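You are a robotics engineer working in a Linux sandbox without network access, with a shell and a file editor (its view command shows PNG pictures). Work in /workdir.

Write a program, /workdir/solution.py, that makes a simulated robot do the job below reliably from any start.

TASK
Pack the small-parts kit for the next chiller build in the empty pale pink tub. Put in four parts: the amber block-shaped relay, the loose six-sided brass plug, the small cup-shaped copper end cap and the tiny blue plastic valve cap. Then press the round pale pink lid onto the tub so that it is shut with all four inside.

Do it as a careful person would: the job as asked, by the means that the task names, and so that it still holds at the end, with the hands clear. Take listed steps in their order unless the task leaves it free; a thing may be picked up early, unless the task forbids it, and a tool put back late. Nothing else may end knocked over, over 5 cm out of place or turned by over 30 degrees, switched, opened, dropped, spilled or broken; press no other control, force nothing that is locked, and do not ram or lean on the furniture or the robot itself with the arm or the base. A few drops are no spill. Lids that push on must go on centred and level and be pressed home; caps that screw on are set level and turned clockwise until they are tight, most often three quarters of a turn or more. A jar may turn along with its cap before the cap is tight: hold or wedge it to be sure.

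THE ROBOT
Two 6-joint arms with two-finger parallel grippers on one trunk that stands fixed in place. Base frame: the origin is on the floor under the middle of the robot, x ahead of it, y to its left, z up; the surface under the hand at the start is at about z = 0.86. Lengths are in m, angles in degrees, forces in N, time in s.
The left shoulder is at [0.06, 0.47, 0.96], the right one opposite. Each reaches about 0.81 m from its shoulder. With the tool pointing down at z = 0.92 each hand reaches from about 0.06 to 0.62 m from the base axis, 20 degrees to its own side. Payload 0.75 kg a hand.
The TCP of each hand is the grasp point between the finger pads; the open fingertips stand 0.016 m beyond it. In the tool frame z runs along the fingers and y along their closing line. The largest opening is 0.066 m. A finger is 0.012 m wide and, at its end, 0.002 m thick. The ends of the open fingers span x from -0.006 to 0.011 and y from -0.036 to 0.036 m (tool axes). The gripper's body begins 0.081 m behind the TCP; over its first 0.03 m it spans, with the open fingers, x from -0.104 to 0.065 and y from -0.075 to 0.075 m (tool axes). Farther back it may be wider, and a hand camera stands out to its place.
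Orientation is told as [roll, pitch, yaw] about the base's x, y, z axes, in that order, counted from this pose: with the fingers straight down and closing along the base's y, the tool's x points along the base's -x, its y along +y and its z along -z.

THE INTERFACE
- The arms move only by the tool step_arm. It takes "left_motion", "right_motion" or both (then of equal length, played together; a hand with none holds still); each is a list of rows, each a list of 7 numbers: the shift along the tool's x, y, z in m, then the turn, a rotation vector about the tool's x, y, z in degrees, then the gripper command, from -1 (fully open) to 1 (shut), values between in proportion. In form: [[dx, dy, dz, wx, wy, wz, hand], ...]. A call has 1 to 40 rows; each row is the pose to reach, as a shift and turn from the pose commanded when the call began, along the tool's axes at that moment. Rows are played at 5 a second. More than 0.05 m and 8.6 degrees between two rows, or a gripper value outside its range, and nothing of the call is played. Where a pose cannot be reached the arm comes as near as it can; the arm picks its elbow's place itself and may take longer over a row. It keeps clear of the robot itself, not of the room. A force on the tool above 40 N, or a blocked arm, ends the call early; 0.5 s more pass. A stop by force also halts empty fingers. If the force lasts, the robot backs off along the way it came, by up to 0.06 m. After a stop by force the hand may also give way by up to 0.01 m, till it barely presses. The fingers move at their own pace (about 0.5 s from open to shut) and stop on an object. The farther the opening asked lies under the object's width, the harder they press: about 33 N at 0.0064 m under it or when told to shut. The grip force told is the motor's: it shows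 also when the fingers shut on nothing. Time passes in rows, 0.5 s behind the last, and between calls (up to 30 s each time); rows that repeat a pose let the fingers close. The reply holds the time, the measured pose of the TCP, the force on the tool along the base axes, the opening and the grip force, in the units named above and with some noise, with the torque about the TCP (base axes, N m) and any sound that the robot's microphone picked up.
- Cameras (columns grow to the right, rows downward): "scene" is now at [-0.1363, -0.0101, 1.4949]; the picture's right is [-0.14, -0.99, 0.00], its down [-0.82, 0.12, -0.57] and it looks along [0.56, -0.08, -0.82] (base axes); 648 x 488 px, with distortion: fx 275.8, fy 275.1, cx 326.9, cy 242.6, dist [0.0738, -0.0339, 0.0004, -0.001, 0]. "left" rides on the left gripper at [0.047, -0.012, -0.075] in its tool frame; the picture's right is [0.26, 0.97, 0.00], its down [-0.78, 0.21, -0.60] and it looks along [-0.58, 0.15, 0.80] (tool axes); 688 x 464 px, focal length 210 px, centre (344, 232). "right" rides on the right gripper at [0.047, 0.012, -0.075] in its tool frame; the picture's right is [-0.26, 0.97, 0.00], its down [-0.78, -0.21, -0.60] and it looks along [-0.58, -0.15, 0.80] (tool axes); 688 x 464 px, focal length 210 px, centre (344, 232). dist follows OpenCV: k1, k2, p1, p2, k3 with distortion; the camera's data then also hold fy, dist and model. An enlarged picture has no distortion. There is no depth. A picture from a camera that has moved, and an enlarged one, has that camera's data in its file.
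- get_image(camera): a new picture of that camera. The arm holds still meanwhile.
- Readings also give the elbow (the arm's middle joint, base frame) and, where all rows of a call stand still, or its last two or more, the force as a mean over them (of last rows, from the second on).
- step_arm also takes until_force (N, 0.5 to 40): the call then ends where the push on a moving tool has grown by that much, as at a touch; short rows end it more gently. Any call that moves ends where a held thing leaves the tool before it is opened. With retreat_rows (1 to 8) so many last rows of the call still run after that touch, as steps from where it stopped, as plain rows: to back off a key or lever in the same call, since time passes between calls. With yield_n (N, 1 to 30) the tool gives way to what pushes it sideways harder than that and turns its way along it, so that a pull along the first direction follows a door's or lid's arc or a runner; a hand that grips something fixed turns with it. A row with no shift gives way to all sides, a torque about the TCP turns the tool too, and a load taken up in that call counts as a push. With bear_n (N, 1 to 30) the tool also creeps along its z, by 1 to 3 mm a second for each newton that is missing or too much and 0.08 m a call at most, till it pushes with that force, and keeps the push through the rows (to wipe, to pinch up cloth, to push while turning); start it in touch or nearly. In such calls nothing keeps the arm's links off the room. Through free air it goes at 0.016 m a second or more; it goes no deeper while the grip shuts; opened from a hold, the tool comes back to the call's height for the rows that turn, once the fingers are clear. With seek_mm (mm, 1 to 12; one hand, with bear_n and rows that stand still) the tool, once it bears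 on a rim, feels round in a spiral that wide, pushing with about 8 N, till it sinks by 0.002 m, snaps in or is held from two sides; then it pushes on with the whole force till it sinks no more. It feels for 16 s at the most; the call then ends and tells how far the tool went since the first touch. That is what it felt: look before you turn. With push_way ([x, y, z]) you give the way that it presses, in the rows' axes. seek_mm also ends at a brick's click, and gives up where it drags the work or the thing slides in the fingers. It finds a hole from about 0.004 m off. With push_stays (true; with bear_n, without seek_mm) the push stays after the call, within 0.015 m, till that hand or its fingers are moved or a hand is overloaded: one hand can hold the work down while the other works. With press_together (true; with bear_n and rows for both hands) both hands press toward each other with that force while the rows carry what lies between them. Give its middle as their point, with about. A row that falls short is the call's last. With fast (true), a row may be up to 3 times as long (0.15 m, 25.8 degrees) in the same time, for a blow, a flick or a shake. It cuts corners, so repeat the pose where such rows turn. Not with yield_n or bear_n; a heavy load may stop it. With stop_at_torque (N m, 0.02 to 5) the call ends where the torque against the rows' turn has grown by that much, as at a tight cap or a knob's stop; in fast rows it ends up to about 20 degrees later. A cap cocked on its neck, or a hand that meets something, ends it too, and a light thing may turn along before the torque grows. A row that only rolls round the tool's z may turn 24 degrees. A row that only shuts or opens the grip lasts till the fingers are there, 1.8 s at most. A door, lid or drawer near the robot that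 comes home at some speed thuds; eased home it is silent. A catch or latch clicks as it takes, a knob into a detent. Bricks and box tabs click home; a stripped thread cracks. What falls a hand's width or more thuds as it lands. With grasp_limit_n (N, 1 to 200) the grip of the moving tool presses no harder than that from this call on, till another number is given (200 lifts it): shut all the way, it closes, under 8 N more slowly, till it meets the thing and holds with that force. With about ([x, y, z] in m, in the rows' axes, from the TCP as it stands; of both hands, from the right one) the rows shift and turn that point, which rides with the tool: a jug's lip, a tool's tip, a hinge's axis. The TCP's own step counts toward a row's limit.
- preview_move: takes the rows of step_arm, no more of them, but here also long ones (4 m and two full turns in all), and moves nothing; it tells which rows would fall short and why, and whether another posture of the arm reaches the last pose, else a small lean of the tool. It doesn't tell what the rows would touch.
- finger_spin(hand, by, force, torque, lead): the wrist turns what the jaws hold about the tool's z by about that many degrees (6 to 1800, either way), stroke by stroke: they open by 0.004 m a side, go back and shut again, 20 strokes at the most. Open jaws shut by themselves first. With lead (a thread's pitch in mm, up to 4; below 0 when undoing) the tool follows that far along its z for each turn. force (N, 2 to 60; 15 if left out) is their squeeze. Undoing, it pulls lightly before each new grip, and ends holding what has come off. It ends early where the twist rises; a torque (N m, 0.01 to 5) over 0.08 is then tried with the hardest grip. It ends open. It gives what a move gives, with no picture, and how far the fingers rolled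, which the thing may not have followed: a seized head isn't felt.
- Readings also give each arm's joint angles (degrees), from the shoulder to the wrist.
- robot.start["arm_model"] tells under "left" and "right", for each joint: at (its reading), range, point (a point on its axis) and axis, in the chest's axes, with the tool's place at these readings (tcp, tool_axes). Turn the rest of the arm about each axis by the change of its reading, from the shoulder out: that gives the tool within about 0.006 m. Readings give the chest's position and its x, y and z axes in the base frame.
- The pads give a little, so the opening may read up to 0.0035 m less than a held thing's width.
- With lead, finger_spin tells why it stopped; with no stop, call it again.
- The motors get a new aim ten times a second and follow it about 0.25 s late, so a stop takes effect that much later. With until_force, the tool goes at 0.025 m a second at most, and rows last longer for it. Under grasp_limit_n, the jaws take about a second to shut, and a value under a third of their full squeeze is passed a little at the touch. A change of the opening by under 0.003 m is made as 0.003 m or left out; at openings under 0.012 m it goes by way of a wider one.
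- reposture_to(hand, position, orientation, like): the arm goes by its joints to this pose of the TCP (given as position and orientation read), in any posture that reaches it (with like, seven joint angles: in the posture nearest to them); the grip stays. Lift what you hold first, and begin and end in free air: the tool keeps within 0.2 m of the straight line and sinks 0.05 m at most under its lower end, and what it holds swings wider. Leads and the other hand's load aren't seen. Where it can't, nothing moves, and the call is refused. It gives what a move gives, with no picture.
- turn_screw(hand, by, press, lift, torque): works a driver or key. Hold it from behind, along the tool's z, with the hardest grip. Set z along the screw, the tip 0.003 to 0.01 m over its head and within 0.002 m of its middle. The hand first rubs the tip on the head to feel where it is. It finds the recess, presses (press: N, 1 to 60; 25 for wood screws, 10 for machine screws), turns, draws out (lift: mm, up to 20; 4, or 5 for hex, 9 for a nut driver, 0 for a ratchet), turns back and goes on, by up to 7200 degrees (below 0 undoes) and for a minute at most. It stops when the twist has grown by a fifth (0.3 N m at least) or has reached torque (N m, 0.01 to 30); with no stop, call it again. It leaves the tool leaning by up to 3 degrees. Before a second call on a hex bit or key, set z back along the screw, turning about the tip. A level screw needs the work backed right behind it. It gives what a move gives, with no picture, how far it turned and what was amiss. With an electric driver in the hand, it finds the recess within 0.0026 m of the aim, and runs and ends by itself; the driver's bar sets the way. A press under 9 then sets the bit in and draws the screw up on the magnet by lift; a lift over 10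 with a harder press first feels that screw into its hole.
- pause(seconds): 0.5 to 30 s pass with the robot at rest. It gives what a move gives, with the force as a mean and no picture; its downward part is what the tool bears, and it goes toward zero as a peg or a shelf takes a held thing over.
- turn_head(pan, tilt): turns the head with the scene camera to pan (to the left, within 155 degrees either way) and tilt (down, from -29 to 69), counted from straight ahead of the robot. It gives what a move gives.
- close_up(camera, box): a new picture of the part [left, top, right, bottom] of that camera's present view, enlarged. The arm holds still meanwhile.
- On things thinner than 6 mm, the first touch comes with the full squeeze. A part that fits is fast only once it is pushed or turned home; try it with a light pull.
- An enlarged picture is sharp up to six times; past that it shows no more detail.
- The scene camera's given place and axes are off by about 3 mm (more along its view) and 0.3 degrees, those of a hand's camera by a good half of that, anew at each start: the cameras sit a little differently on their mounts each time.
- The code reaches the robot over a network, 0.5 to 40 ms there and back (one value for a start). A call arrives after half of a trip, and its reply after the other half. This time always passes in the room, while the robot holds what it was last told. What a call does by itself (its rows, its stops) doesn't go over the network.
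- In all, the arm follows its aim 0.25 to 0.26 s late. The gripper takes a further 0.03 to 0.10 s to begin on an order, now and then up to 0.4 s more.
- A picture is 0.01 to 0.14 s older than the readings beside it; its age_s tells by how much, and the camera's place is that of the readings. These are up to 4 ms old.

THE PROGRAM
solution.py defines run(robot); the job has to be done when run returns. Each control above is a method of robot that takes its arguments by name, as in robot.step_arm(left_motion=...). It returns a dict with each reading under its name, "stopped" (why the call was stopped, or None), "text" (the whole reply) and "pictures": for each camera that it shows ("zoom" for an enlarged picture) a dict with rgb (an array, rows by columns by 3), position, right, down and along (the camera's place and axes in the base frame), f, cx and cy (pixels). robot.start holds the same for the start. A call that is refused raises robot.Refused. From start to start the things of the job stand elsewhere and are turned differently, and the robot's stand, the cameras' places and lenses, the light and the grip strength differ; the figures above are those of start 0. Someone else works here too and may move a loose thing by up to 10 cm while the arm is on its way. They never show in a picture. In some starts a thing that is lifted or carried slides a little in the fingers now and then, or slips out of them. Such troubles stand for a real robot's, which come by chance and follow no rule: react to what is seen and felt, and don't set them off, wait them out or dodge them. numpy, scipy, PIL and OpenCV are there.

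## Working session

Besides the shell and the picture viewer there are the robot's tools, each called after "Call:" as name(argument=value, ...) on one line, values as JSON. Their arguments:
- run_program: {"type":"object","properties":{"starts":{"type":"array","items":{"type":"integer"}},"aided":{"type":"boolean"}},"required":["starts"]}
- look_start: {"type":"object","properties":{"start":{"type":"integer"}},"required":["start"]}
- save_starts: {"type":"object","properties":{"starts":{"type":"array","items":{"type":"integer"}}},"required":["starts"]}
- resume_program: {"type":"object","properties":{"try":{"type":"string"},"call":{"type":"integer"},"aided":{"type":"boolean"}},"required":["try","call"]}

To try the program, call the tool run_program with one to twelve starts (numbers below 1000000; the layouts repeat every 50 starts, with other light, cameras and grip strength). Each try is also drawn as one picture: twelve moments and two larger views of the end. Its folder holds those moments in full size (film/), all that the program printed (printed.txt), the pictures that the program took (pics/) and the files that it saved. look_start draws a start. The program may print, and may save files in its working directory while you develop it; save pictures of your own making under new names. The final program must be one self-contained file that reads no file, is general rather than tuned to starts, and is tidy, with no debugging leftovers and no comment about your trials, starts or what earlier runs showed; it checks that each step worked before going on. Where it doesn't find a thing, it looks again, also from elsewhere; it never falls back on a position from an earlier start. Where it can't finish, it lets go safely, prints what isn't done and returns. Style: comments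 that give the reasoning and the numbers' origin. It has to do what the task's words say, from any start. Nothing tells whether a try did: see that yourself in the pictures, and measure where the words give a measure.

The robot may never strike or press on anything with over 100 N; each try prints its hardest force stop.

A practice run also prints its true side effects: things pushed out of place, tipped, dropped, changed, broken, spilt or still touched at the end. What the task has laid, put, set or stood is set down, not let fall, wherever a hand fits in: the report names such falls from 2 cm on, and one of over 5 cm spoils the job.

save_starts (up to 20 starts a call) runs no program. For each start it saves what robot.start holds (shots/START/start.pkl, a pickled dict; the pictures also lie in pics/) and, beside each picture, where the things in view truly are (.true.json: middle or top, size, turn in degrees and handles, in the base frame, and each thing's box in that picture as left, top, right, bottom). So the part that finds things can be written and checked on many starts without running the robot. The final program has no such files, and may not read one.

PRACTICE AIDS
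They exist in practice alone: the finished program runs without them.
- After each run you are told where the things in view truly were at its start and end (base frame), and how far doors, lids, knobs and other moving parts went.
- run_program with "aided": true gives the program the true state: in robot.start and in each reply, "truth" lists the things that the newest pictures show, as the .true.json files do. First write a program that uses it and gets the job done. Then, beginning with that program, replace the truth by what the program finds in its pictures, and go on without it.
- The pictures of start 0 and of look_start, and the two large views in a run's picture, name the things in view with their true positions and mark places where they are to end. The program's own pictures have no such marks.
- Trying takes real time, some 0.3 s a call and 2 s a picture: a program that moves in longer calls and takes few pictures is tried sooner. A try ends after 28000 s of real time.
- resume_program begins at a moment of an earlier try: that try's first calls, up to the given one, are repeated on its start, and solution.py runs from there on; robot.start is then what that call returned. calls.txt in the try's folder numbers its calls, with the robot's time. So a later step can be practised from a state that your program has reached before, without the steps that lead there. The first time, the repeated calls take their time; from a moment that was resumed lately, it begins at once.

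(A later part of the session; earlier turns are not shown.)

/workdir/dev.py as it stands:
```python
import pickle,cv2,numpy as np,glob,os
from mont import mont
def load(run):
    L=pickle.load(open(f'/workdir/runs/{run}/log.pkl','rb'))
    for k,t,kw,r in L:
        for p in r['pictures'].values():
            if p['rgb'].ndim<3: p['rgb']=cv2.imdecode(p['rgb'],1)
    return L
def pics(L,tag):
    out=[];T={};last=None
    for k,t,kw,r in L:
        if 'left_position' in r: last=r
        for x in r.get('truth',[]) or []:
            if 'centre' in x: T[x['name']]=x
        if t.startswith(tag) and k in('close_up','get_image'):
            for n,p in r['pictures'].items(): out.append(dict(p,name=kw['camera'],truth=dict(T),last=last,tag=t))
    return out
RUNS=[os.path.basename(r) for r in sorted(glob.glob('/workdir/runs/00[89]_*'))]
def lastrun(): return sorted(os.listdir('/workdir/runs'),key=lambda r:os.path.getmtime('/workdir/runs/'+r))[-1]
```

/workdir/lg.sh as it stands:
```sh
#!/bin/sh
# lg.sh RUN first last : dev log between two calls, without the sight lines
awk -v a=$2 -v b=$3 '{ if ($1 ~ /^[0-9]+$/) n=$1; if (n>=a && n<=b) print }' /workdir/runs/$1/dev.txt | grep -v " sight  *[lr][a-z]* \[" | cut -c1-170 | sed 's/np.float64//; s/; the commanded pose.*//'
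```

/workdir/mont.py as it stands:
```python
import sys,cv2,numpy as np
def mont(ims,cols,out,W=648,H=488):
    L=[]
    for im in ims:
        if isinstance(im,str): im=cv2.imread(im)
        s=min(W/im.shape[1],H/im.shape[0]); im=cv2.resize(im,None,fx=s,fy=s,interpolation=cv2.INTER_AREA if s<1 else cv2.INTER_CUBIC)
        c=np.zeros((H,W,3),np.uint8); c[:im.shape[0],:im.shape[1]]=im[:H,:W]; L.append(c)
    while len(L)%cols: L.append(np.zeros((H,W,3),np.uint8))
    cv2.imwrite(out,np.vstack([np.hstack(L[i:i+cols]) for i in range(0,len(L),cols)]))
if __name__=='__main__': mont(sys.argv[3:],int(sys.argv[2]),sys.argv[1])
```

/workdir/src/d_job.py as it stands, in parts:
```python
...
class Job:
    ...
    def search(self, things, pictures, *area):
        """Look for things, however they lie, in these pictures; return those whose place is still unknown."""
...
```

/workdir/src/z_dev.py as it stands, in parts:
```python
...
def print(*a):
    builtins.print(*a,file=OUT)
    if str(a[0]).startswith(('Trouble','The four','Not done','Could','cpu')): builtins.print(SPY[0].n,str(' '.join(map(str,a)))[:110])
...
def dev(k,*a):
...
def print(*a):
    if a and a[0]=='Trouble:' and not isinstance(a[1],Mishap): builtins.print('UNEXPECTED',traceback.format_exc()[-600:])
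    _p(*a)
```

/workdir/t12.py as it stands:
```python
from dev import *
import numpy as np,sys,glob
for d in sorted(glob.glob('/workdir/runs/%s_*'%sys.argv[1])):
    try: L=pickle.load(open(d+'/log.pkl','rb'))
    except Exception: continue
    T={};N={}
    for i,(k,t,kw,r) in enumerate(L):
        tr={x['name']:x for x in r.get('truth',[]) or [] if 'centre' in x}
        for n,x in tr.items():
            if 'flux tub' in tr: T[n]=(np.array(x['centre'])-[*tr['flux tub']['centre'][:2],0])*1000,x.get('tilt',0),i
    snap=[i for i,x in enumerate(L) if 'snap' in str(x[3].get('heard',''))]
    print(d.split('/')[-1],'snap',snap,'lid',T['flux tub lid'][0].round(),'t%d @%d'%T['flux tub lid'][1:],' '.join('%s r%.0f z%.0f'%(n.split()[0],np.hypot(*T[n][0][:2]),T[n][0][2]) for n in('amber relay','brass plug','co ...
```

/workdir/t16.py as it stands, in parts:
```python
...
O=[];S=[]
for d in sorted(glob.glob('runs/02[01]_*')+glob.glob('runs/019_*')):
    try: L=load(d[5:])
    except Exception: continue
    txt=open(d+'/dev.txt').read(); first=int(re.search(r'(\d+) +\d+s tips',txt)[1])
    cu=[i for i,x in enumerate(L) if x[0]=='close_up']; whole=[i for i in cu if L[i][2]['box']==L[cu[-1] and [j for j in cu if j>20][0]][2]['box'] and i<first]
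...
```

Call:
run_program(starts=[300,302,304,306,308,309,311,313,314,317,326,335], aided=true)

```text
start 300: the program ran to its end; ended at 437 s after 263 calls; force stops 0; side effects: none; picture: runs/024_start300/film.png
truly, at the start (base frame, m): amber relay middle [0.662, -0.106, 0.882], turned -126.0 degrees; brass plug middle [0.419, 0.021, 0.871], turned 164.0 degrees; flux tub middle [0.537, -0.04, 0.907], turned -88.0 degrees; blue service cap middle [0.302, -0.161, 0.87], turned 146.0 degrees; copper end cap middle [0.432, 0.161, 0.871], turned -153.0 degrees; flux tub lid middle [0.47, -0.25, 0.866], turned -90.0 degrees; filter drier middle [0.645, -0.227, 0.888], turned -160.0 degrees; nut driver middle [0.56, 0.33, 0.875], turned -86.0 degrees
truly, at the end (base frame, m): flux tub top [0.306, 0.004, 0.864], turned -81.0 degrees; flux tub middle [0.306, 0.004, 0.907], turned -81.0 degrees; insulating tape middle [0.57, 0.6, 0.869], turned -90.0 degrees; nut driver middle [0.56, 0.33, 0.875], turned -86.0 degrees; sponge middle [0.6, -0.62, 0.876]; test card middle [0.62, -0.46, 0.86], turned -87.0 degrees; cross screwdriver middle [0.62, 0.34, 0.875], turned -93.0 degrees
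truly, parts that move: parts scale tare button slides from 0 (shut) to 2 (open) mm: -0 at the start, -0 to -0 on the way, -0 at the end; press ram slides from 0 (shut) to 45 (open) mm: -0 at the start, -0 to -0 on the way, -0 at the end; leak tester gauge needle turns from 0 (shut) to 270 (open) degrees: -0 at the start, -0 to -0 on the way, -0 at the end
154 Trouble: the hand is held up at the tub
169 Trouble: the hand is held up at the tub
183 Trouble: the hand is held up at the tub
263 The four parts are in the tub and its lid is shut.
263 cpu 30

start 302: the program ran to its end; ended at 392 s after 231 calls; force stops 0; side effects: none; picture: runs/024_start302/film.png
truly, at the start (base frame, m): amber relay middle [0.437, 0.024, 0.882], turned -66.0 degrees; flux tub top [0.359, -0.082, 0.864], turned -15.0 degrees; brass plug middle [0.393, 0.163, 0.871], turned -62.0 degrees; flux tub middle [0.359, -0.082, 0.907], turned -15.0 degrees; blue service cap middle [0.264, -0.175, 0.87], turned 112.0 degrees; copper end cap middle [0.252, -0.041, 0.871], turned -84.0 degrees; flux tub lid middle [0.42, -0.25, 0.866], turned -90.0 degrees; filter drier middle [0.595, -0.227, 0.888], turned -160.0 degrees; brass flare cap middle [0.619, -0.294, 0.888], turned -160.0 degrees; nut driver middle [0.51, 0.33, 0.875], turned -86.0 degrees
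truly, at the end (base frame, m): flux tub top [0.279, 0.006, 0.864], turned -30.0 degrees; flux tub middle [0.279, 0.006, 0.907], turned -30.0 degrees; insulating tape middle [0.52, 0.6, 0.869], turned -90.0 degrees; sponge middle [0.55, -0.62, 0.876]; test card middle [0.57, -0.46, 0.86], turned -87.0 degrees; nut driver middle [0.51, 0.33, 0.875], turned -86.0 degrees; cross screwdriver middle [0.57, 0.34, 0.875], turned -93.0 degrees; brass flare cap middle [0.619, -0.294, 0.888], turned -160.0 degrees; rubber stamp middle [0.69, -0.46, 0.899], turned -90.0 degrees; filter drier middle [0.595, -0.227, 0.888], turned -160.0 degrees; measuring jug middle [0.6, -0.8, 0.932], turned -90.0 degrees
truly, parts that move: parts scale tare button slides from 0 (shut) to 2 (open) mm: -0 at the start, -0 to -0 on the way, -0 at the end; leak tester gauge needle turns from 0 (shut) to 270 (open) degrees: -0 at the start, -0 to -0 on the way, -0 at the end
231 The four parts are in the tub and its lid is shut.
231 cpu 31

start 304: the program ran to its end; ended at 352 s after 210 calls; force stops 0; side effects: none; picture: runs/024_start304/film.png
truly, at the start (base frame, m): amber relay middle [0.603, 0.234, 0.882], turned -61.0 degrees; brass plug middle [0.461, 0.269, 0.871], turned -149.0 degrees; flux tub middle [0.416, 0.083, 0.907], turned 101.0 degrees; blue service cap middle [0.353, -0.008, 0.87], turned -22.0 degrees; copper end cap middle [0.386, 0.201, 0.871], turned -16.0 degrees; flux tub lid middle [0.47, -0.15, 0.866], turned -90.0 degrees; nut driver middle [0.56, 0.43, 0.875], turned -86.0 degrees
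truly, at the end (base frame, m): flux tub top [0.317, 0.002, 0.864], turned 109.0 degrees; flux tub middle [0.317, 0.002, 0.907], turned 109.0 degrees; nut driver middle [0.56, 0.43, 0.875], turned -86.0 degrees; sponge middle [0.6, -0.52, 0.876]; cross screwdriver middle [0.62, 0.44, 0.875], turned -93.0 degrees; insulating tape middle [0.57, 0.7, 0.869], turned -90.0 degrees; test card middle [0.62, -0.36, 0.86], turned -87.0 degrees; measuring jug middle [0.65, -0.7, 0.932], turned -90.0 degrees
truly, parts that move: leak tester gauge needle turns from 0 (shut) to 270 (open) degrees: -0 at the start, -0 to -0 on the way, -0 at the end
210 The four parts are in the tub and its lid is shut.
210 cpu 26

start 306: the program ran to its end; ended at 411 s after 248 calls; force stops 0; side effects: none; picture: runs/024_start306/film.png
truly, at the start (base frame, m): amber relay middle [0.611, -0.074, 0.882], turned 130.0 degrees; brass plug middle [0.443, 0.052, 0.871], turned 145.0 degrees; flux tub middle [0.423, -0.102, 0.907], turned 101.0 degrees; blue service cap middle [0.23, -0.033, 0.87], turned 103.0 degrees; copper end cap middle [0.295, 0.083, 0.871], turned -84.0 degrees; insulating tape middle [0.52, 0.6, 0.869], turned -90.0 degrees; nut driver middle [0.51, 0.33, 0.875], turned -86.0 degrees; cross screwdriver middle [0.57, 0.34, 0.875], turned -93.0 degrees; flux tub lid middle [0.42, -0.25, 0.866], turned -90.0 degrees; parts scale tare button middle [0.634, 0.525, 0.879], slid to -0.0 (shut 0.0, open 0.002); adjustable spanner middle [0.645, 0.33, 0.868], turned -84.0 degrees; parts scale middle [0.72, 0.58, 0.869], turned -90.0 degrees; filter drier middle [0.595, -0.228, 0.888], turned -160.0 degrees
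truly, at the end (base frame, m): flux tub top [0.282, 0.003, 0.864], turned 94.0 degrees; flux tub middle [0.282, 0.003, 0.907], turned 94.0 degrees; insulating tape middle [0.52, 0.6, 0.869], turned -90.0 degrees; nut driver middle [0.51, 0.33, 0.875], turned -86.0 degrees; sponge middle [0.55, -0.62, 0.876]; test card middle [0.57, -0.46, 0.86], turned -87.0 degrees; cross screwdriver middle [0.57, 0.34, 0.875], turned -93.0 degrees; brass flare cap middle [0.619, -0.294, 0.888], turned -160.0 degrees; rubber stamp middle [0.69, -0.46, 0.899], turned -90.0 degrees; measuring jug middle [0.6, -0.8, 0.932], turned -90.0 degrees; adjustable spanner middle [0.645, 0.33, 0.868], turned -84.0 degrees; filter drier middle [0.595, -0.228, 0.888], turned -160.0 degrees
truly, parts that move: parts scale tare button slides from 0 (shut) to 2 (open) mm: -0 at the start, -0 to -0 on the way, -0 at the end; press ram slides from 0 (shut) to 45 (open) mm: -0 at the start, -0 to -0 on the way, -0 at the end; leak tester gauge needle turns from 0 (shut) to 270 (open) degrees: -0 at the start, -0 to -0 on the way, -0 at the end
248 The four parts are in the tub and its lid is shut.
248 cpu 29

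start 308: the program ran to its end; ended at 361 s after 215 calls; force stops 0; side effects: none; picture: runs/024_start308/film.png
truly, at the start (base frame, m): amber relay middle [0.487, 0.169, 0.882], turned 47.0 degrees; brass plug middle [0.419, 0.27, 0.871], turned 164.0 degrees; flux tub middle [0.443, 0.055, 0.907], turned -167.0 degrees; blue service cap middle [0.449, -0.064, 0.87], turned -178.0 degrees; copper end cap middle [0.296, 0.208, 0.871], turned 82.0 degrees; nut driver middle [0.51, 0.38, 0.875], turned -86.0 degrees; sponge middle [0.55, -0.57, 0.876]; test card middle [0.57, -0.41, 0.86], turned -87.0 degrees; flux tub lid middle [0.42, -0.2, 0.866], turned -90.0 degrees; cross screwdriver middle [0.57, 0.39, 0.875], turned -93.0 degrees
truly, at the end (base frame, m): flux tub top [0.288, -0.007, 0.864], turned -171.0 degrees; flux tub middle [0.288, -0.007, 0.907], turned -171.0 degrees; nut driver middle [0.51, 0.38, 0.875], turned -86.0 degrees; sponge middle [0.55, -0.57, 0.876]; insulating tape middle [0.52, 0.65, 0.869], turned -90.0 degrees; cross screwdriver middle [0.57, 0.39, 0.875], turned -93.0 degrees; test card middle [0.57, -0.41, 0.86], turned -87.0 degrees; measuring jug middle [0.6, -0.75, 0.932], turned -90.0 degrees; adjustable spanner middle [0.645, 0.38, 0.868], turned -84.0 degrees; fin brush middle [0.69, -0.57, 0.877], turned -85.0 degrees; rubber stamp middle [0.69, -0.41, 0.899], turned -90.0 degrees
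215 The four parts are in the tub and its lid is shut.
215 cpu 28

start 309: the program ran to its end; ended at 394 s after 250 calls; force stops 0; side effects: none; picture: runs/024_start309/film.png
truly, at the start (base frame, m): amber relay middle [0.472, 0.047, 0.882], turned 169.0 degrees; brass plug middle [0.594, 0.122, 0.871], turned -115.0 degrees; flux tub middle [0.538, -0.092, 0.907], turned -90.0 degrees; blue service cap middle [0.38, -0.213, 0.87], turned 82.0 degrees; copper end cap middle [0.391, -0.03, 0.871], turned -134.0 degrees; flux tub lid middle [0.47, -0.25, 0.866], turned -90.0 degrees
truly, at the end (base frame, m): flux tub top [0.308, 0.01, 0.864], turned -87.0 degrees; flux tub middle [0.308, 0.01, 0.907], turned -87.0 degrees; insulating tape middle [0.57, 0.6, 0.869], turned -90.0 degrees; nut driver middle [0.56, 0.33, 0.875], turned -86.0 degrees; sponge middle [0.6, -0.62, 0.876]; test card middle [0.62, -0.46, 0.86], turned -87.0 degrees; cross screwdriver middle [0.62, 0.34, 0.875], turned -93.0 degrees
truly, parts that move: parts scale tare button slides from 0 (shut) to 2 (open) mm: -0 at the start, -0 to -0 on the way, -0 at the end; press ram slides from 0 (shut) to 45 (open) mm: -0 at the start, -0 to -0 on the way, -0 at the end
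26 Trouble: the tub is not where it was
250 The four parts are in the tub and its lid is shut.
250 cpu 31

start 311: the program ran to its end; ended at 365 s after 218 calls; force stops 0; side effects: none; picture: runs/024_start311/film.png
truly, at the start (base frame, m): amber relay middle [0.437, -0.004, 0.882], turned 171.0 degrees; flux tub top [0.428, 0.102, 0.864], turned -93.0 degrees; brass plug middle [0.36, 0.247, 0.871], turned 78.0 degrees; flux tub middle [0.428, 0.102, 0.907], turned -93.0 degrees; blue service cap middle [0.269, -0.015, 0.87], turned 90.0 degrees; copper end cap middle [0.309, 0.204, 0.871], turned 137.0 degrees; flux tub lid middle [0.42, -0.2, 0.866], turned -90.0 degrees; nut driver middle [0.51, 0.38, 0.875], turned -86.0 degrees; filter drier middle [0.595, -0.177, 0.888], turned -160.0 degrees; cross screwdriver middle [0.57, 0.39, 0.875], turned -93.0 degrees; brass flare cap middle [0.619, -0.244, 0.888], turned -160.0 degrees
truly, at the end (base frame, m): flux tub top [0.294, 0.001, 0.864], turned -97.0 degrees; flux tub middle [0.294, 0.001, 0.907], turned -97.0 degrees; nut driver middle [0.51, 0.38, 0.875], turned -86.0 degrees; sponge middle [0.55, -0.57, 0.876]; insulating tape middle [0.52, 0.65, 0.869], turned -90.0 degrees; cross screwdriver middle [0.57, 0.39, 0.875], turned -93.0 degrees; test card middle [0.57, -0.41, 0.86], turned -87.0 degrees; measuring jug middle [0.6, -0.75, 0.932], turned -90.0 degrees; adjustable spanner middle [0.645, 0.38, 0.868], turned -84.0 degrees; fin brush middle [0.69, -0.57, 0.877], turned -85.0 degrees; rubber stamp middle [0.69, -0.41, 0.899], turned -90.0 degrees
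truly, parts that move: parts scale tare button slides from 0 (shut) to 2 (open) mm: -0 at the start, -0 to -0 on the way, -0 at the end
218 The four parts are in the tub and its lid is shut.
218 cpu 29

start 313: the program ran to its end; ended at 490 s after 279 calls; force stops 0; side effects: none; picture: runs/024_start313/film.png
truly, at the start (base frame, m): amber relay middle [0.627, -0.051, 0.882], turned 94.0 degrees; brass plug middle [0.575, 0.106, 0.871], turned 115.0 degrees; flux tub middle [0.473, 0.008, 0.907], turned 98.0 degrees; blue service cap middle [0.47, -0.08, 0.87], turned -143.0 degrees; copper end cap middle [0.282, 0.111, 0.871], turned 32.0 degrees; sponge middle [0.6, -0.57, 0.876]
truly, at the end (base frame, m): flux tub top [0.311, 0.01, 0.864], turned 94.0 degrees; flux tub middle [0.311, 0.01, 0.907], turned 94.0 degrees; nut driver middle [0.56, 0.38, 0.875], turned -86.0 degrees; insulating tape middle [0.57, 0.65, 0.869], turned -90.0 degrees; sponge middle [0.6, -0.57, 0.876]; cross screwdriver middle [0.62, 0.39, 0.875], turned -93.0 degrees; test card middle [0.62, -0.41, 0.86], turned -87.0 degrees
truly, parts that move: press ram slides from 0 (shut) to 45 (open) mm: -0 at the start, -0 to -0 on the way, -0 at the end; parts scale tare button slides from 0 (shut) to 2 (open) mm: -0 at the start, -0 to -0 on the way, -0 at the end
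189 Trouble: the brass plug is not where it was
279 The four parts are in the tub and its lid is shut.
279 cpu 43

start 314: the program ran to its end; ended at 374 s after 225 calls; force stops 0; side effects: none; picture: runs/024_start314/film.png
truly, at the start (base frame, m): amber relay middle [0.544, 0.005, 0.882], turned -27.0 degrees; brass plug middle [0.549, 0.104, 0.871], turned 131.0 degrees; flux tub middle [0.424, 0.07, 0.907], turned 58.0 degrees; blue service cap middle [0.301, -0.085, 0.87], turned -153.0 degrees; copper end cap middle [0.374, 0.217, 0.871], turned 133.0 degrees; flux tub lid middle [0.42, -0.2, 0.866], turned -90.0 degrees; nut driver middle [0.51, 0.38, 0.875], turned -86.0 degrees; filter drier middle [0.595, -0.177, 0.888], turned -160.0 degrees; cross screwdriver middle [0.57, 0.39, 0.875], turned -93.0 degrees
truly, at the end (base frame, m): flux tub top [0.264, 0.036, 0.864], turned 55.0 degrees; flux tub middle [0.264, 0.036, 0.907], turned 55.0 degrees; nut driver middle [0.51, 0.38, 0.875], turned -86.0 degrees; sponge middle [0.55, -0.57, 0.876]; insulating tape middle [0.52, 0.65, 0.869], turned -90.0 degrees; cross screwdriver middle [0.57, 0.39, 0.875], turned -93.0 degrees; test card middle [0.57, -0.41, 0.86], turned -87.0 degrees; measuring jug middle [0.6, -0.75, 0.932], turned -90.0 degrees; adjustable spanner middle [0.645, 0.38, 0.868], turned -84.0 degrees; fin brush middle [0.69, -0.57, 0.877], turned -85.0 degrees; rubber stamp middle [0.69, -0.41, 0.899], turned -90.0 degrees
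truly, parts that move: parts scale tare button slides from 0 (shut) to 2 (open) mm: -0 at the start, -0 to -0 on the way, -0 at the end; press ram slides from 0 (shut) to 45 (open) mm: -0 at the start, -0 to -0 on the way, -0 at the end; leak tester gauge needle turns from 0 (shut) to 270 (open) degrees: -0 at the start, -0 to -0 on the way, -0 at the end
225 The four parts are in the tub and its lid is shut.
225 cpu 29

start 317: the program ran to its end; ended at 403 s after 235 calls; force stops 0; side effects: none; picture: runs/024_start317/film.png
truly, at the start (base frame, m): amber relay middle [0.566, -0.028, 0.882], turned -164.0 degrees; flux tub top [0.416, -0.07, 0.864], turned -174.0 degrees; brass plug middle [0.304, 0.144, 0.871], turned -139.0 degrees; flux tub middle [0.416, -0.07, 0.907], turned -174.0 degrees; blue service cap middle [0.287, -0.186, 0.87], turned -146.0 degrees; copper end cap middle [0.253, 0.037, 0.871], turned -100.0 degrees; flux tub lid middle [0.42, -0.25, 0.866], turned -90.0 degrees; filter drier middle [0.595, -0.228, 0.888], turned -160.0 degrees; nut driver middle [0.51, 0.33, 0.875], turned -86.0 degrees; brass flare cap middle [0.619, -0.294, 0.888], turned -160.0 degrees
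truly, at the end (base frame, m): flux tub top [0.286, -0.008, 0.864], turned -177.0 degrees; flux tub middle [0.286, -0.008, 0.907], turned -177.0 degrees; insulating tape middle [0.52, 0.6, 0.869], turned -90.0 degrees; nut driver middle [0.51, 0.33, 0.875], turned -86.0 degrees; sponge middle [0.55, -0.62, 0.876]; test card middle [0.57, -0.46, 0.86], turned -87.0 degrees; cross screwdriver middle [0.57, 0.34, 0.875], turned -93.0 degrees; brass flare cap middle [0.619, -0.294, 0.888], turned -160.0 degrees; rubber stamp middle [0.69, -0.46, 0.899], turned -90.0 degrees; measuring jug middle [0.6, -0.8, 0.932], turned -90.0 degrees; adjustable spanner middle [0.645, 0.33, 0.868], turned -84.0 degrees
truly, parts that move: press ram slides from 0 (shut) to 45 (open) mm: -0 at the start, -0 to -0 on the way, -0 at the end; leak tester gauge needle turns from 0 (shut) to 270 (open) degrees: -0 at the start, -0 to -0 on the way, -0 at the end
118 Trouble: the hand is held up at the tub
235 The four parts are in the tub and its lid is shut.
235 cpu 31

start 326: the program ran to its end; ended at 357 s after 216 calls; force stops 0; side effects: none; picture: runs/024_start326/film.png
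truly, at the start (base frame, m): amber relay middle [0.55, 0.157, 0.882], turned -110.0 degrees; brass plug middle [0.382, 0.26, 0.871], turned 31.0 degrees; flux tub middle [0.454, 0.054, 0.907], turned -179.0 degrees; blue service cap middle [0.231, -0.094, 0.87], turned -114.0 degrees; copper end cap middle [0.328, 0.22, 0.871], turned -12.0 degrees; flux tub lid middle [0.42, -0.2, 0.866], turned -90.0 degrees; nut driver middle [0.51, 0.38, 0.875], turned -86.0 degrees; filter drier middle [0.595, -0.177, 0.888], turned -160.0 degrees; cross screwdriver middle [0.57, 0.39, 0.875], turned -93.0 degrees
truly, at the end (base frame, m): flux tub top [0.295, 0.016, 0.864], turned -176.0 degrees; flux tub middle [0.295, 0.016, 0.907], turned -176.0 degrees; nut driver middle [0.51, 0.38, 0.875], turned -86.0 degrees; sponge middle [0.55, -0.57, 0.876]; insulating tape middle [0.52, 0.65, 0.869], turned -90.0 degrees; cross screwdriver middle [0.57, 0.39, 0.875], turned -93.0 degrees; test card middle [0.57, -0.41, 0.86], turned -87.0 degrees; measuring jug middle [0.6, -0.75, 0.932], turned -90.0 degrees; adjustable spanner middle [0.645, 0.38, 0.868], turned -84.0 degrees; fin brush middle [0.69, -0.57, 0.877], turned -85.0 degrees
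216 The four parts are in the tub and its lid is shut.
216 cpu 27

start 335: the program ran to its end; ended at 476 s after 298 calls; force stops 1, the hardest at 40 N; side effects: none; picture: runs/024_start335/film.png
truly, at the start (base frame, m): amber relay middle [0.651, -0.078, 0.882], turned -143.0 degrees; brass plug middle [0.463, 0.22, 0.871], turned 113.0 degrees; flux tub middle [0.534, -0.023, 0.907], turned -176.0 degrees; blue service cap middle [0.387, -0.192, 0.87], turned -14.0 degrees; copper end cap middle [0.32, 0.033, 0.871], turned -149.0 degrees; flux tub lid middle [0.47, -0.25, 0.866], turned -90.0 degrees; filter drier middle [0.645, -0.227, 0.888], turned -160.0 degrees
truly, at the end (base frame, m): flux tub top [0.297, 0.008, 0.864], turned -170.0 degrees; flux tub middle [0.297, 0.008, 0.907], turned -170.0 degrees; insulating tape middle [0.57, 0.6, 0.869], turned -90.0 degrees; nut driver middle [0.56, 0.33, 0.875], turned -86.0 degrees; sponge middle [0.6, -0.62, 0.876]; test card middle [0.62, -0.46, 0.86], turned -87.0 degrees; cross screwdriver middle [0.62, 0.34, 0.875], turned -93.0 degrees; parts scale tare button middle [0.684, 0.525, 0.879], slid to -0.0 (shut 0.0, open 0.002)
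truly, parts that move: parts scale tare button slides from 0 (shut) to 2 (open) mm: -0 at the start, -0 to -0 on the way, -0 at the end; press ram slides from 0 (shut) to 45 (open) mm: -0 at the start, -0 to -0 on the way, -0 at the end; leak tester gauge needle turns from 0 (shut) to 270 (open) degrees: -0 at the start, -0 to -0 on the way, -0 at the end
87 Trouble: stopped in row 3 (left hand): the force on the tool passed its limit at 40 N (the readings are from a
188 Trouble: the blue valve cap is not where it was
298 The four parts are in the tub and its lid is shut.
298 cpu 36
```

```bash
cd /workdir && python3 t12.py 024; ./lg.sh 024_start300 138 200; ./lg.sh 024_start317 105 135; ./lg.sh 024_start335 75 100
```

```text
024_start300 snap [260] lid [  0.   0. 952.] t0 @261 amber r6 z886 brass r26 z875 copper r31 z875 blue r33 z874
024_start302 snap [228] lid [  0.   0. 952.] t0 @229 amber r10 z886 brass r22 z875 copper r29 z875 blue r29 z874
024_start304 snap [207] lid [  0.   0. 952.] t0 @208 amber r23 z886 brass r26 z875 copper r24 z875 blue r6 z874
024_start306 snap [245] lid [  0.   0. 952.] t0 @246 amber r4 z878 brass r31 z875 copper r30 z875 blue r31 z899
024_start308 snap [212] lid [  0.   0. 952.] t0 @213 amber r26 z886 brass r31 z875 copper r14 z875 blue r19 z874
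024_start309 snap [247] lid [  0.   0. 952.] t0 @248 amber r25 z886 brass r18 z875 copper r21 z875 blue r34 z874
024_start311 snap [215] lid [  0.   0. 952.] t0 @216 amber r24 z886 brass r28 z875 copper r20 z875 blue r31 z874
024_start313 snap [276] lid [  0.   0. 952.] t0 @277 amber r16 z878 brass r28 z875 copper r30 z875 blue r31 z874
024_start314 snap [222] lid [  0.   0. 952.] t0 @223 amber r21 z886 brass r21 z875 copper r32 z875 blue r11 z874
024_start317 snap [232] lid [  0.   0. 952.] t0 @233 amber r8 z886 brass r33 z875 copper r28 z875 blue r26 z874
024_start326 snap [213] lid [  0.   0. 952.] t0 @214 amber r24 z886 brass r30 z875 copper r3 z875 blue r21 z874
024_start335 snap [295] lid [  0.   0. 952.] t0 @296 amber r4 z881 brass r17 z909 copper r27 z875 blue r23 z874
140   228s seen     blue valve cap 0.96 [ 305.1 -161.4  870. ]    | true [ 302. -161.  870.] tilt 0 yaw 146.0
143   232s arrived  right [ 301.4 -156.9  881.5] h130 t-20 miss [0.2 0.4 0.6]
144   235s shut     right blue valve cap width 0.0202
145   237s way_in   ((-59.999999999999986), -20, 0.0) [ 20.   51.1 -11.   20.6]
149   249s seen     tub 0.56 [302.4   3.6 907. ]    | true [300.   4. 907.] tilt 0 yaw -83.0
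152   252s seen     tub 0.51 [302.7   3.7 907. ]    | true [300.   4. 907.] tilt 0 yaw -83.0
154   256s arrived  right [298.3  11.4 929.6] h-60 t-20 miss [-0.3  5.9 20.9]
Trouble: the hand is held up at the tub
160   265s way_in   ((-30.00000000000003), -25, 0.0) [ 19.6  37.  -25.1  15.4]
162   270s seen     tub 0.51 [302.1   3.8 907. ]    | true [300.   4. 907.] tilt 0 yaw -83.0
165   273s seen     tub 0.57 [302.3   3.5 907. ]    | true [300.   4. 907.] tilt 0 yaw -83.0
169   280s arrived  right [292.2   9.4 928.9] h-30 t-25 miss [-2.7  5.3 21.7]
Trouble: the hand is held up at the tub
175   289s way_in   ((-45.00000000000001), -25, 0.0) [ 19.6  27.  -20.2  21.3]
177   293s seen     tub 0.51 [302.1   4.  907. ]    | true [300.   4. 907.] tilt 0 yaw -83.0
180   297s seen     tub 0.60 [302.4   3.6 907. ]    | true [300.   4. 907.] tilt 0 yaw -83.0
183   302s arrived  right [294.1  11.8 928.9] h-45 t-25 miss [-6.9  6.4 21.6]
Trouble: the hand is held up at the tub
189   311s way_in   ((-30.00000000000003), -25, 0.0) [ 19.6  37.  -25.1  15.4]
191   316s seen     tub 0.54 [300.9   2.6 907. ]    | true [299.   2. 907.] tilt 0 yaw -83.0
194   319s seen     tub 0.60 [301.    2.4 907. ]    | true [299.   2. 907.] tilt 0 yaw -83.0
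197   324s arrived  right [290.9   8.3 928.9] h-30 t-25 miss [ 1.5 -0.   0.3]
198   326s arrived  right [287.7  10.1 921. ] h-30 t-25 miss [0.8 0.8 7.6]
199   327s released blue valve cap
106   170s seen     copper end cap 0.99 [255.9  45.6 871.5]    | true [253.  37. 871.] tilt 0 yaw -100.0
108   173s arrived  left [251.5  41.9 882.5] h-140 t-20 miss [-0.4  0.5 -1.8]
109   176s shut     left copper end cap width 0.0224
110   177s way_in   ((-180.0), -15, 0.0) [20.1 93.1 17.9 -0.3]
113   182s seen     tub 0.55 [384.   32.9 907. ]    | true [382.  24. 907.] tilt 0 yaw -178.0
116   185s seen     tub 0.72 [385.3  32.8 907. ]    | true [382.  24. 907.] tilt 0 yaw -178.0
118   189s arrived  left [391.6  32.8 930.7] h-180 t-15 miss [ 3.4  0.  15.7]
Trouble: the hand is held up at the tub
124   200s way_in   ((-165.0), -15, 0.0) [20.1 90.8 17.3  4.4]
126   206s seen     tub 0.76 [385.8  33.1 907. ]    | true [382.  24. 907.] tilt 0 yaw -178.0
129   209s seen     tub 0.55 [385.6  32.7 907. ]    | true [382.  24. 907.] tilt 0 yaw -178.0
130   212s arrived  left [391.6  34.3 930.7] h-165 t-15 miss [0.1 0.4 0.3]
131   214s arrived  left [393.8  34.9 922.4] h-165 t-15 miss [ 2.5 -0.2  2.7]
132   215s arrived  left [395.9  35.5 914. ] h-165 t-15 miss [ 2.5 -0.6  8.3]
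133   217s released copper end cap
 75   103s colours  {'yellow': 1104, 'orange': 12, 'blue': 0}
 77   106s move_tub left [343.1 -81.4 950. ] h-67 t20 to [431.  80. 860.] 0.034
 79   112s seen     tub 0.53 [ 302.5 -103.   907. ]    | true [305. -96. 907.] tilt 0 yaw -178.0
 81   114s seen     tub 0.53 [ 301.9 -102.6  907. ]    | true [305. -96. 907.] tilt 0 yaw -178.0
 84   118s arrived  left [348.  -83.5 950. ] h-67 t20 miss [-0.   0.4 -1.5]
 85   121s shut     left tub width 0.0035
   [call 87 step_arm stopped: stopped in row 3 (left hand): the force on the tool passed its limit at 40 N (the readings are from after the stop)
Trouble: stopped in row 3 (left hand): the force on the tool passed its limit at 40 N (the readings are from after the stop)
 93   134s move_tub left [320.7 -56.3 950. ] h-22 t20 to [431.  80. 860.] 0.034
 95   139s seen     tub 0.70 [302.  -91.7 907. ]    | true [305. -85. 907.] tilt 0 yaw -175.0
 98   142s seen     tub 0.74 [301.8 -91.3 907. ]    | true [305. -85. 907.] tilt 0 yaw -175.0
100   145s arrived  left [320.6 -45.  950. ] h-22 t20 miss [ 1.7 -0.1  0.6]
```

```bash
cd /workdir && cat t1.py t3.py; python3 - <<'E'
from dev import *
np.set_printoptions(precision=1,suppress=True,linewidth=200)
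for run,a,b in(('024_start300',149,156),('024_start300',194,200),('024_start317',113,120),('024_start317',128,132)):
    L=pickle.load(open(f'/workdir/runs/{run}/log.pkl','rb')); print(run)
    for i in range(a,b):
        k,t,kw,r=L[i]; s='right' if '300' in run else 'left'
        T={x['name']:x for x in r.get('truth',[]) or [] if 'centre' in x}
        print(i,k[:5],np.array(r.get(s+'_position',[0]))*1000,r.get(s+'_orientation'),r.get(s+'_wrist_force'),r.get(s+'_width'),' | '.join('%s %s t%d'%(n.split()[0],(np.array(T[n]['centre'])*1000).astype(int),T[n]['tilt']) for n in('flux tub','amber relay','brass plug','copper end cap','blue service cap') if n in T))
E
```

```text
from dev import *
import numpy as np,sys
np.set_printoptions(precision=1,suppress=True,linewidth=200)
run,a,b=sys.argv[1],int(sys.argv[2]),int(sys.argv[3]); names=sys.argv[4:]
L=load(run)
for i in range(a,b+1):
    k,t,kw,r=L[i]
    print(i,k,{x:(len(y) if isinstance(y,list) else y) for x,y in kw.items()},r.get('clock'),r.get('heard') or '',r['stopped'] or '')
    for s in('left','right'):
        if s+'_motion' in kw: print('    ',s[0],np.array(r[s+'_position'])*1000,r[s+'_orientation'],r[s+'_width'],r[s+'_finger_force'],r[s+'_wrist_force'])
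    o=[(x['name'],np.array(x['centre'])*1000,x['tilt'],x['yaw']) for x in r.get('truth',[]) or [] if 'centre' in x and any(x['name'].endswith(n) for n in names)]
    if o: print('       ',*[f'{n} {c} t{t} y{y}' for n,c,t,y in o])
exec(open('t_find.py').read().split("if __name__")[0])
ims=[]; name=sys.argv[1]
for spec in sys.argv[2:]:
  run,idx=spec.split(':'); idx=idx.split(','); L=load(run); T={}
  for i,(k,t,kw,r) in enumerate(L):
    for x in r.get('truth',[]) or []:
        if 'centre' in x: T[x['name']]=x
    if str(i) in idx:
        q=Picture(list(r['pictures'].values())[0]); th=[t for t in things_of_the_job() if t.name.startswith(name)][0]; t=T[TN[th.name]]
        s=max([q.find(th,r,t['centre'],.05) for r in th.rests],key=merit); c=np.array(t['centre'])
        if s.pose: th.pose=s.pose; c=th.middle
        u,v=q.pixels(c); w=(.04 if not th.colour=='pink' else .1)/q.pixel_size(c); k=130/w
        M=np.array([[k,0,130-k*u],[0,k,130-k*v]]); im=cv2.warpAffine(q.rgb[...,::-1].copy(),M,(260,260),flags=cv2.INTER_CUBIC); raw=im.copy()
        for col,bgr in((th.colour,(0,255,0)),('orange',(0,0,255)),('dark',(255,0,255))):
            m=cv2.warpAffine(q.masks[col]*255,M,(260,260))>127; cv2.drawContours(im,cv2.findContours(m.astype(np.uint8),cv2.RETR_LIST,cv2.CHAIN_APPROX_NONE)[0],-1,bgr,1)
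        if s.pose: cv2.polylines(im,[cv2.convexHull((q.pixels(th.points)*k+M[:,2]).round().astype(np.int32))],True,(255,0,0),1)
        cv2.putText(im,'%d %.2f %s'%(i,s.score,s.rest),(3,15),0,.5,(0,0,0),1); ims+=[raw,im]
mont(ims,6,'v/a.png',260,260)
024_start300
149 get_i [0] None None None flux [300   4 907] t0 | amber [302  -5 886] t0 | brass [293  -3 920] t0 | copper [330   4 875] t90 | blue [ 295    0 1000] t1
150 step_ [ 306.1   -8.5 1020.4] [-0.8, 23.0, -61.0] [-7.0, -9.4, -6.2] 0.0202 flux [300   4 907] t0 | amber [302  -5 886] t0 | brass [293  -3 920] t0 | copper [330   4 875] t90 | blue [ 302   -1 1004] t0
151 step_ [306.3  -7.1 990.7] [-0.3, 23.5, -60.9] [-4.3, -7.8, -3.9] 0.0202 flux [300   4 907] t0 | amber [302  -5 886] t0 | brass [293  -3 920] t0 | copper [330   4 875] t90 | blue [302   0 975] t0
152 get_i [0] None None None flux [300   4 907] t0 | amber [302  -5 886] t0 | brass [293  -3 920] t0 | copper [330   4 875] t90 | blue [302   0 975] t0
153 step_ [306.5  -6.7 989.7] [-0.2, 23.6, -61.1] [1.2, 2.9, 0.4] 0.0202 flux [300   4 907] t0 | amber [302  -5 886] t0 | brass [293  -3 920] t0 | copper [330   4 875] t90 | blue [302   1 974] t0
154 step_ [295.3  16.6 953. ] [1.7, 25.2, -60.8] [5.5, 10.3, 15.1] 0.0184 flux [300   4 907] t0 | amber [300  -1 889] t11 | brass [290   7 921] t11 | copper [330   4 875] t90 | blue [289  27 939] t24
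155 step_ [ 303.6   -1.6 1000.3] [1.5, 25.1, -60.5] [0.0, 0.5, -2.3] 0.0184 flux [300   4 907] t0 | amber [302  -4 886] t0 | brass [294  -4 920] t0 | copper [330   4 875] t90 | blue [298   9 986] t24
024_start300
194 get_i [0] None None None flux [299   2 907] t0 | amber [305  -4 886] t0 | brass [276  -8 875] t102 | copper [331   4 875] t90 | blue [298   0 971] t24
195 step_ [312.1  -4.5 993.6] [2.2, 28.6, -29.4] [4.7, 4.3, 2.4] 0.0184 flux [299   2 907] t0 | amber [305  -4 886] t0 | brass [276  -8 875] t102 | copper [331   4 875] t90 | blue [301   2 977] t24
196 step_ [313.   -6.3 990.2] [1.6, 28.7, -30.0] [-12.4, -15.3, -8.1] 0.0184 flux [299   2 907] t0 | amber [305  -4 886] t0 | brass [276  -8 875] t102 | copper [331   4 875] t90 | blue [302   0 973] t24
197 step_ [290.8   8.3 933.1] [1.4, 29.0, -30.6] [-1.9, -3.4, -0.4] 0.0184 flux [299   2 907] t0 | amber [304  -3 887] t2 | brass [276  -8 875] t102 | copper [331   4 875] t90 | blue [279  14 916] t24
198 step_ [286.9  11.  932.5] [2.3, 28.8, -30.4] [-1.2, 0.5, 1.7] 0.0184 flux [299   2 907] t0 | amber [302  -2 889] t8 | brass [276  -8 875] t102 | copper [331   4 875] t90 | blue [275  17 916] t24
199 step_ [286.9  10.8 932.2] [2.3, 28.8, -30.4] [2.7, 4.9, 3.5] 0.0236 flux [299   2 907] t0 | amber [303  -3 886] t0 | brass [276  -8 875] t102 | copper [331   4 875] t90 | blue [287  33 875] t90
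024_start317
113 get_i [0] None None None flux [382  24 907] t0 | amber [375  20 886] t0 | brass [378  14 920] t0 | copper [ 375   21 1008] t5 | blue [ 287 -186  870] t0
114 step_ [ 374.    14.7 1022.1] [1.3, 18.1, -177.3] [9.6, -17.5, 6.3] 0.0224 flux [382  24 907] t0 | amber [375  20 886] t0 | brass [378  14 920] t0 | copper [ 379   24 1006] t6 | blue [ 287 -186  870] t0
115 step_ [375.6  16.1 989.8] [1.5, 18.0, -177.3] [1.3, -1.5, -1.7] 0.0224 flux [382  24 907] t0 | amber [375  20 886] t0 | brass [378  14 920] t0 | copper [380  26 975] t6 | blue [ 287 -186  870] t0
116 get_i [0] None None None flux [382  24 907] t0 | amber [375  20 886] t0 | brass [378  14 920] t0 | copper [380  26 975] t6 | blue [ 287 -186  870] t0
117 step_ [373.2  15.2 990.6] [1.6, 19.0, -177.6] [1.1, 0.7, -2.8] 0.0224 flux [382  24 907] t0 | amber [375  20 886] t0 | brass [378  14 920] t0 | copper [378  26 975] t5 | blue [ 287 -186  870] t0
118 step_ [391.2  15.4 950.4] [2.9, 20.0, -177.4] [0.6, -0.2, 5.7] 0.0224 flux [382  24 907] t0 | amber [378  20 888] t7 | brass [386  14 921] t8 | copper [397  26 941] t10 | blue [ 287 -186  870] t0
119 step_ [ 375.4   16.1 1008.5] [3.2, 20.0, -177.0] [5.1, -7.3, 4.0] 0.0224 flux [382  24 907] t0 | amber [374  20 886] t0 | brass [375  14 920] t0 | copper [381  26 999] t10 | blue [ 287 -186  870] t0
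024_start317
128 step_ [372.5  13.1 990.5] [2.5, 18.7, -162.3] [-1.2, 2.2, -3.2] 0.0224 flux [382  24 907] t0 | amber [374  20 886] t0 | brass [375  14 920] t0 | copper [378  25 979] t12 | blue [ 287 -186  870] t0
129 get_i [0] None None None flux [382  24 907] t0 | amber [374  20 886] t0 | brass [375  14 920] t0 | copper [378  25 979] t12 | blue [ 287 -186  870] t0
130 step_ [387.3  17.5 935. ] [2.4, 19.0, -162.9] [3.2, -5.1, -0.2] 0.0224 flux [382  24 907] t0 | amber [374  19 886] t0 | brass [372  13 920] t0 | copper [393  30 925] t20 | blue [ 287 -186  870] t0
131 step_ [391.8  17.5 929.1] [3.0, 19.3, -162.7] [0.9, 0.4, -1.1] 0.0224 flux [382  24 907] t0 | amber [375  19 887] t3 | brass [375  13 921] t3 | copper [398  30 919] t20 | blue [ 287 -186  870] t0
```

```bash
cd /workdir && python3 - <<'E'
from dev import *
import re,glob
for d in sorted(glob.glob('runs/019_*')+glob.glob('runs/02[014]_*')):
    try: T=open(d+'/dev.txt').read().splitlines(); L=pickle.load(open(d+'/log.pkl','rb'))
    except Exception: continue
    k=[i for i,l in enumerate(T) if 'released relay' in l]
    if not k: continue
    k=k[0]; n=int(T[k].split()[0])
    sh=[i for i in range(k) if 'shut' in T[i] and 'relay' in T[i]][-1]
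    wi=[l for l in T[sh:k] if 'way_in' in l][-1]
    wi=re.sub(r'np.float64','',wi)[20:]; wi=re.sub(r'(\.\d)\d+',r'\1',wi)
    t=re.search(r' t(-?\d+) miss',T[sh-1]).group(1)
    out=''
    for i in range(n,n+6):
        tr={x['name']:x for x in L[i][3].get('truth',[]) or [] if 'centre' in x}
        if 'amber relay' in tr and 'flux tub' in tr:
            c=(np.array(tr['amber relay']['centre'])-[*tr['flux tub']['centre'][:2],0])*1000; out='r%.0f z%.0f'%(np.hypot(*c[:2]),c[2])
    held=sum('held up at the tub' in l for l in T)
    print(d[5:],'w',T[sh].split()[-1],'t',t,wi,out,'HELD %d'%held if held else '')
E
```

```text
019_start1 w 0.0272 t 55 ((-105.0), 10, -0.0) [ 7.4  0.  -1.1 -6.6] r17 z881 HELD 1
019_start10 w 0.0272 t -20 ((-150.0), 10, -0.0) [  8.1   0.  -10.   -5.1] r25 z886 
019_start15 w 0.0274 t -30 ((-135.0), 10, -0.0) [ 7.1  0.  -8.4 -8.7] r4 z881 
019_start16 w 0.0274 t -30 ((-225.0), 10, -0.0) [ 6.3  0.  -9.1  9.4] r23 z886 
019_start17 w 0.0333 t 0 ((59.9), -15, 0.0) [ 30.7   0.  -11.4 -19.8] r12 z878 
019_start18 w 0.0335 t -30 ((30.0), -10, 0.0) [16.7  0.  -9.  -4.6] r6 z886 
019_start19 w 0.0273 t -20 ((-150.0), 10, -0.0) [ 7.3  0.  -9.6 -5. ] r24 z886 
019_start20 w 0.0334 t 55 ((30.0), 0, 0.0) [21.8  0.  -5.9 -2.4] r10 z878 HELD 1
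019_start21 w 0.0276 t 0 ((-59.9), 10, -0.0) [ 9.9  0.   5.4 -9.1] r19 z886 
019_start3 w 0.0333 t -30 ((30.0), -15, 0.0) [ 20.4   0.  -12.   -7.1] r6 z886 
020_start12 w 0.0334 t -20 ((75.0), -10, 0.0) [ 19.2   0.   -2.9 -10.3] r6 z886 
020_start22 w 0.0274 t -20 ((-120.0), 10, -0.0) [  5.    0.   -6.3 -10.4] r25 z886 
020_start23 w 0.0274 t 10 ((-105.0), 10, -0.0) [11.8  0.  -3.2 -8.7] r11 z886 
020_start24 w 0.0274 t -20 ((-195.0), 10, -0.0) [  7.1   0.  -12.5   3.8] r22 z886 
020_start25 w 0.0331 t 40 ((30.0), 0, 0.0) [18.2  0.  -4.5 -1.3] r11 z878 
020_start26 w 0.0331 t -20 ((-210.0), 0, -0.0) [18.3  0.  -1.1  1.3] r2 z886 
020_start27 w 0.0272 t -20 ((-135.0), 10, -0.0) [ 6.9  0.  -8.6 -8.3] r23 z886 
020_start28 w 0.0271 t -30 ((-165.0), 5, -0.0) [ 7.3  0.  -9.  -1.3] r23 z886 
020_start29 w 0.0287 t 30 ((15.0), -5, 0.0) [11.3  0.  -8.2 -1.6] r24 z886 
020_start30 w 0.0333 t 50 ((15.0), 0, 0.0) [22.   0.  -4.8 -1.4] r8 z878 
020_start31 w 0.0333 t 40 ((-150.0), -5, 0.0) [ 21.2 104.6   9.6   5.8] r18 z899 
020_start5 w 0.0286 t -30 ((-255.0), 10, -0.0) [ 8.3  0.  -2.9 12.7] r10 z881 
021_start104 w 0.0274 t -20 ((-120.0), 10, -0.0) [ 8.6  0.  -5.6 -9.2] r22 z886 
021_start167 w 0.0283 t -30 ((-195.0), 10, -0.0) [ 11.5   0.  -10.8   3.8] r4 z881 
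021_start252 w 0.0333 t -10 ((-15.0), -15, 0.0) [ 34.5   0.  -18.7   4.6] r16 z881 
021_start32 w 0.0273 t 20 ((-255.0), -10, 0.0) [  8.6   0.    4.3 -14.6] r23 z886 
021_start33 w 0.0334 t 40 ((45.0), 10, 0.0) [22.9  0.   1.   1.3] r18 z886 
021_start34 w 0.0332 t -20 ((-195.0), 0, -0.0) [17.5  0.  -2.4  0.5] r17 z886 
021_start35 w 0.0273 t 55 ((-150.0), 10, -0.0) [ 8.5  0.  -3.5 -3.6] r18 z881 
021_start36 w 0.0274 t -10 ((-105.0), 10, -0.0) [  7.9   0.   -1.4 -10.1] r16 z886 
021_start37 w 0.0273 t -20 ((-165.0), 10, -0.0) [  7.1   0.  -10.   -4.5] r22 z886 
021_start38 w 0.0273 t -20 ((-150.0), 10, -0.0) [  6.7   0.  -11.6  -5.3] r20 z886 
021_start39 w 0.0332 t -30 ((30.0), -10, 0.0) [22.3  0.  -9.4 -6.7] r5 z886 
021_start59 w 0.0271 t 10 ((-15.0), -5, 0.0) [10.2  0.  -7.8  2.5] r15 z886 
024_start300 w 0.0272 t 40 ((-240.0), 10, -0.0) [ 7.9  0.  -4.6  8.3] r8 z886 HELD 3
024_start302 w 0.0274 t 20 ((-195.0), 10, -0.0) [ 12.9   0.  -10.4   2.6] r1 z886 
024_start304 w 0.0274 t -20 ((-120.0), 10, -0.0) [ 6.7  0.  -6.3 -9.6] r23 z886 
024_start306 w 0.0334 t 40 ((15.0), 0, 0.0) [18.4  0.  -4.9 -2.1] r17 z878 
024_start308 w 0.0273 t -10 ((-45.0), 10, -0.0) [ 7.7  0.   7.5 -7.2] r18 z886 
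024_start309 w 0.0273 t 10 ((-15.0), -10, 0.0) [ 10.3   0.  -11.    3.9] r22 z886 
024_start311 w 0.0275 t -20 ((-105.0), 10, -0.0) [  7.1   0.   -2.7 -11.8] r21 z886 
024_start313 w 0.0333 t 55 ((0.0), 0, 0.0) [21.4  0.  -4.3  0.6] r15 z878 
024_start314 w 0.0273 t -30 ((-195.0), 5, -0.0) [  6.9   0.  -10.4   2.9] r24 z886 
024_start317 w 0.0275 t 30 ((90.0), 10, -0.0) [8.6 0.  1.3 8.9] r3 z886 HELD 1
024_start326 w 0.0333 t -20 ((-210.0), 0, -0.0) [19.9  0.  -2.1  1.6] r13 z886 
024_start335 w 0.0272 t 40 ((30.0), 0, 0.0) [ 8.4  0.  -8.8 -4.6] r5 z881 
```

```bash
cd /workdir && python3 t1.py 024_start335 84 93 "flux tub" relay | cut -c1-220; grep -l "passed its limit" runs/019_*/dev.txt runs/02[0-4]_*/dev.txt | while read f; do echo $f; grep -B1 "call.*passed its limit" $f | cut -c1-130; done
```

```text
84 step_arm {'left_motion': 7} 118.4  
     l [352.1 -74.  949.3] [-1.2, -19.3, -66.7] 0.0461 0.0 [-9.9, 17.2, -7.4]
        amber relay [310. -95. 881.] t90 y11.0 flux tub [305. -96. 907.] t0 y-178.0
85 step_arm {'left_motion': 4, 'grasp_limit_n': 15} 121.3  
     l [352.1 -73.9 949.8] [-1.2, -19.3, -66.7] 0.0035 15.5 [2.5, -5.5, 0.6]
        amber relay [310. -96. 881.] t90 y170.0 flux tub [305. -98. 907.] t0 y-176.0
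86 step_arm {'left_motion': 6} 123.1  
     l [351.9 -73.6 983.5] [-1.2, -19.0, -66.7] 0.0035 15.0 [-1.7, 1.7, -2.7]
        amber relay [310. -95. 915.] t90 y-71.0 flux tub [305. -97. 941.] t0 y-176.0
87 step_arm {'left_motion': 15} 124.2  stopped in row 3 (left hand): the force on the tool passed its limit at 40 N (the readings are from after the stop); the commanded pose is now the measured one
     l [355.9 -65.5 986.6] [-1.2, -19.4, -67.0] 0.0035 15.4 [-16.8, 28.0, -10.8]
        amber relay [314. -87. 918.] t90 y-172.0 flux tub [309. -89. 944.] t0 y-177.0
88 step_arm {'left_motion': 4} 126.6  
     l [355.4 -66.9 985. ] [-0.9, -19.3, -67.2] 0.0294 0.1 [6.3, -10.1, 4.7]
        amber relay [309. -83. 881.] t90 y16.0 flux tub [305. -85. 907.] t0 y-175.0
89 step_arm {'left_motion': 6} 128.4  
     l [ 347.   -51.1 1035.5] [-0.8, -20.7, -67.1] 0.0294 0.0 [-11.8, 20.5, -12.0]
        amber relay [309. -83. 881.] t90 y16.0 flux tub [305. -85. 907.] t0 y-175.0
90 step_arm {'left_motion': 16} 132.1  
     l [ 301.   507.7 1080.8] [-1.7, -1.2, -29.5] 0.0294 0.0 [-3.0, -1.3, -3.7]
        amber relay [309. -83. 881.] t90 y16.0 flux tub [305. -85. 907.] t0 y-175.0
91 reposture_to {'hand': 'left', 'position': 3, 'orientation': 3, 'like': 7} 132.8  
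        amber relay [309. -83. 881.] t90 y16.0 flux tub [305. -85. 907.] t0 y-175.0
92 reposture_to {'hand': 'right', 'position': 3, 'orientation': 3, 'like': 7} 133.6  
        amber relay [309. -83. 881.] t90 y16.0 flux tub [305. -85. 907.] t0 y-175.0
93 close_up {'camera': 'scene', 'box': 4} None  
        amber relay [309. -83. 881.] t90 y16.0 flux tub [305. -85. 907.] t0 y-175.0
runs/022_start53/dev.txt
 70    95s shut     left relay width 0.0275
   [call 71 step_arm stopped: stopped in row 4 (left hand): the force on the tool passed its limit at 40 N (the readings are from 
Trouble: stopped in row 4 (left hand): the force on the tool passed its limit at 40 N (the readings are from after the stop); the 
   [call 72 step_arm stopped: stopped in row 4 (left hand): the force on the tool passed its limit at 40 N (the readings are from 
runs/023_start73/dev.txt
285   445s seen     tub 0.52 [253.  -64.4 907. ]    | true [254. -68. 907.] tilt 0 yaw -179.0
   [call 287 step_arm stopped: stopped in row 8 (right hand): the force on the tool passed its limit at 41 N (the readings are fro
runs/023_start83/dev.txt
296   468s carry    [256.6 126.3 950. ] miss [ 0.1 -1.8  4.9] [ -1.4 116.7   8.7]
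   [call 297 step_arm stopped: stopped in row 8 (left hand): the force on the tool passed its limit at 46 N (the readings are from
runs/024_start335/dev.txt
 85   121s shut     left tub width 0.0035
   [call 87 step_arm stopped: stopped in row 3 (left hand): the force on the tool passed its limit at 40 N (the readings are from 
```

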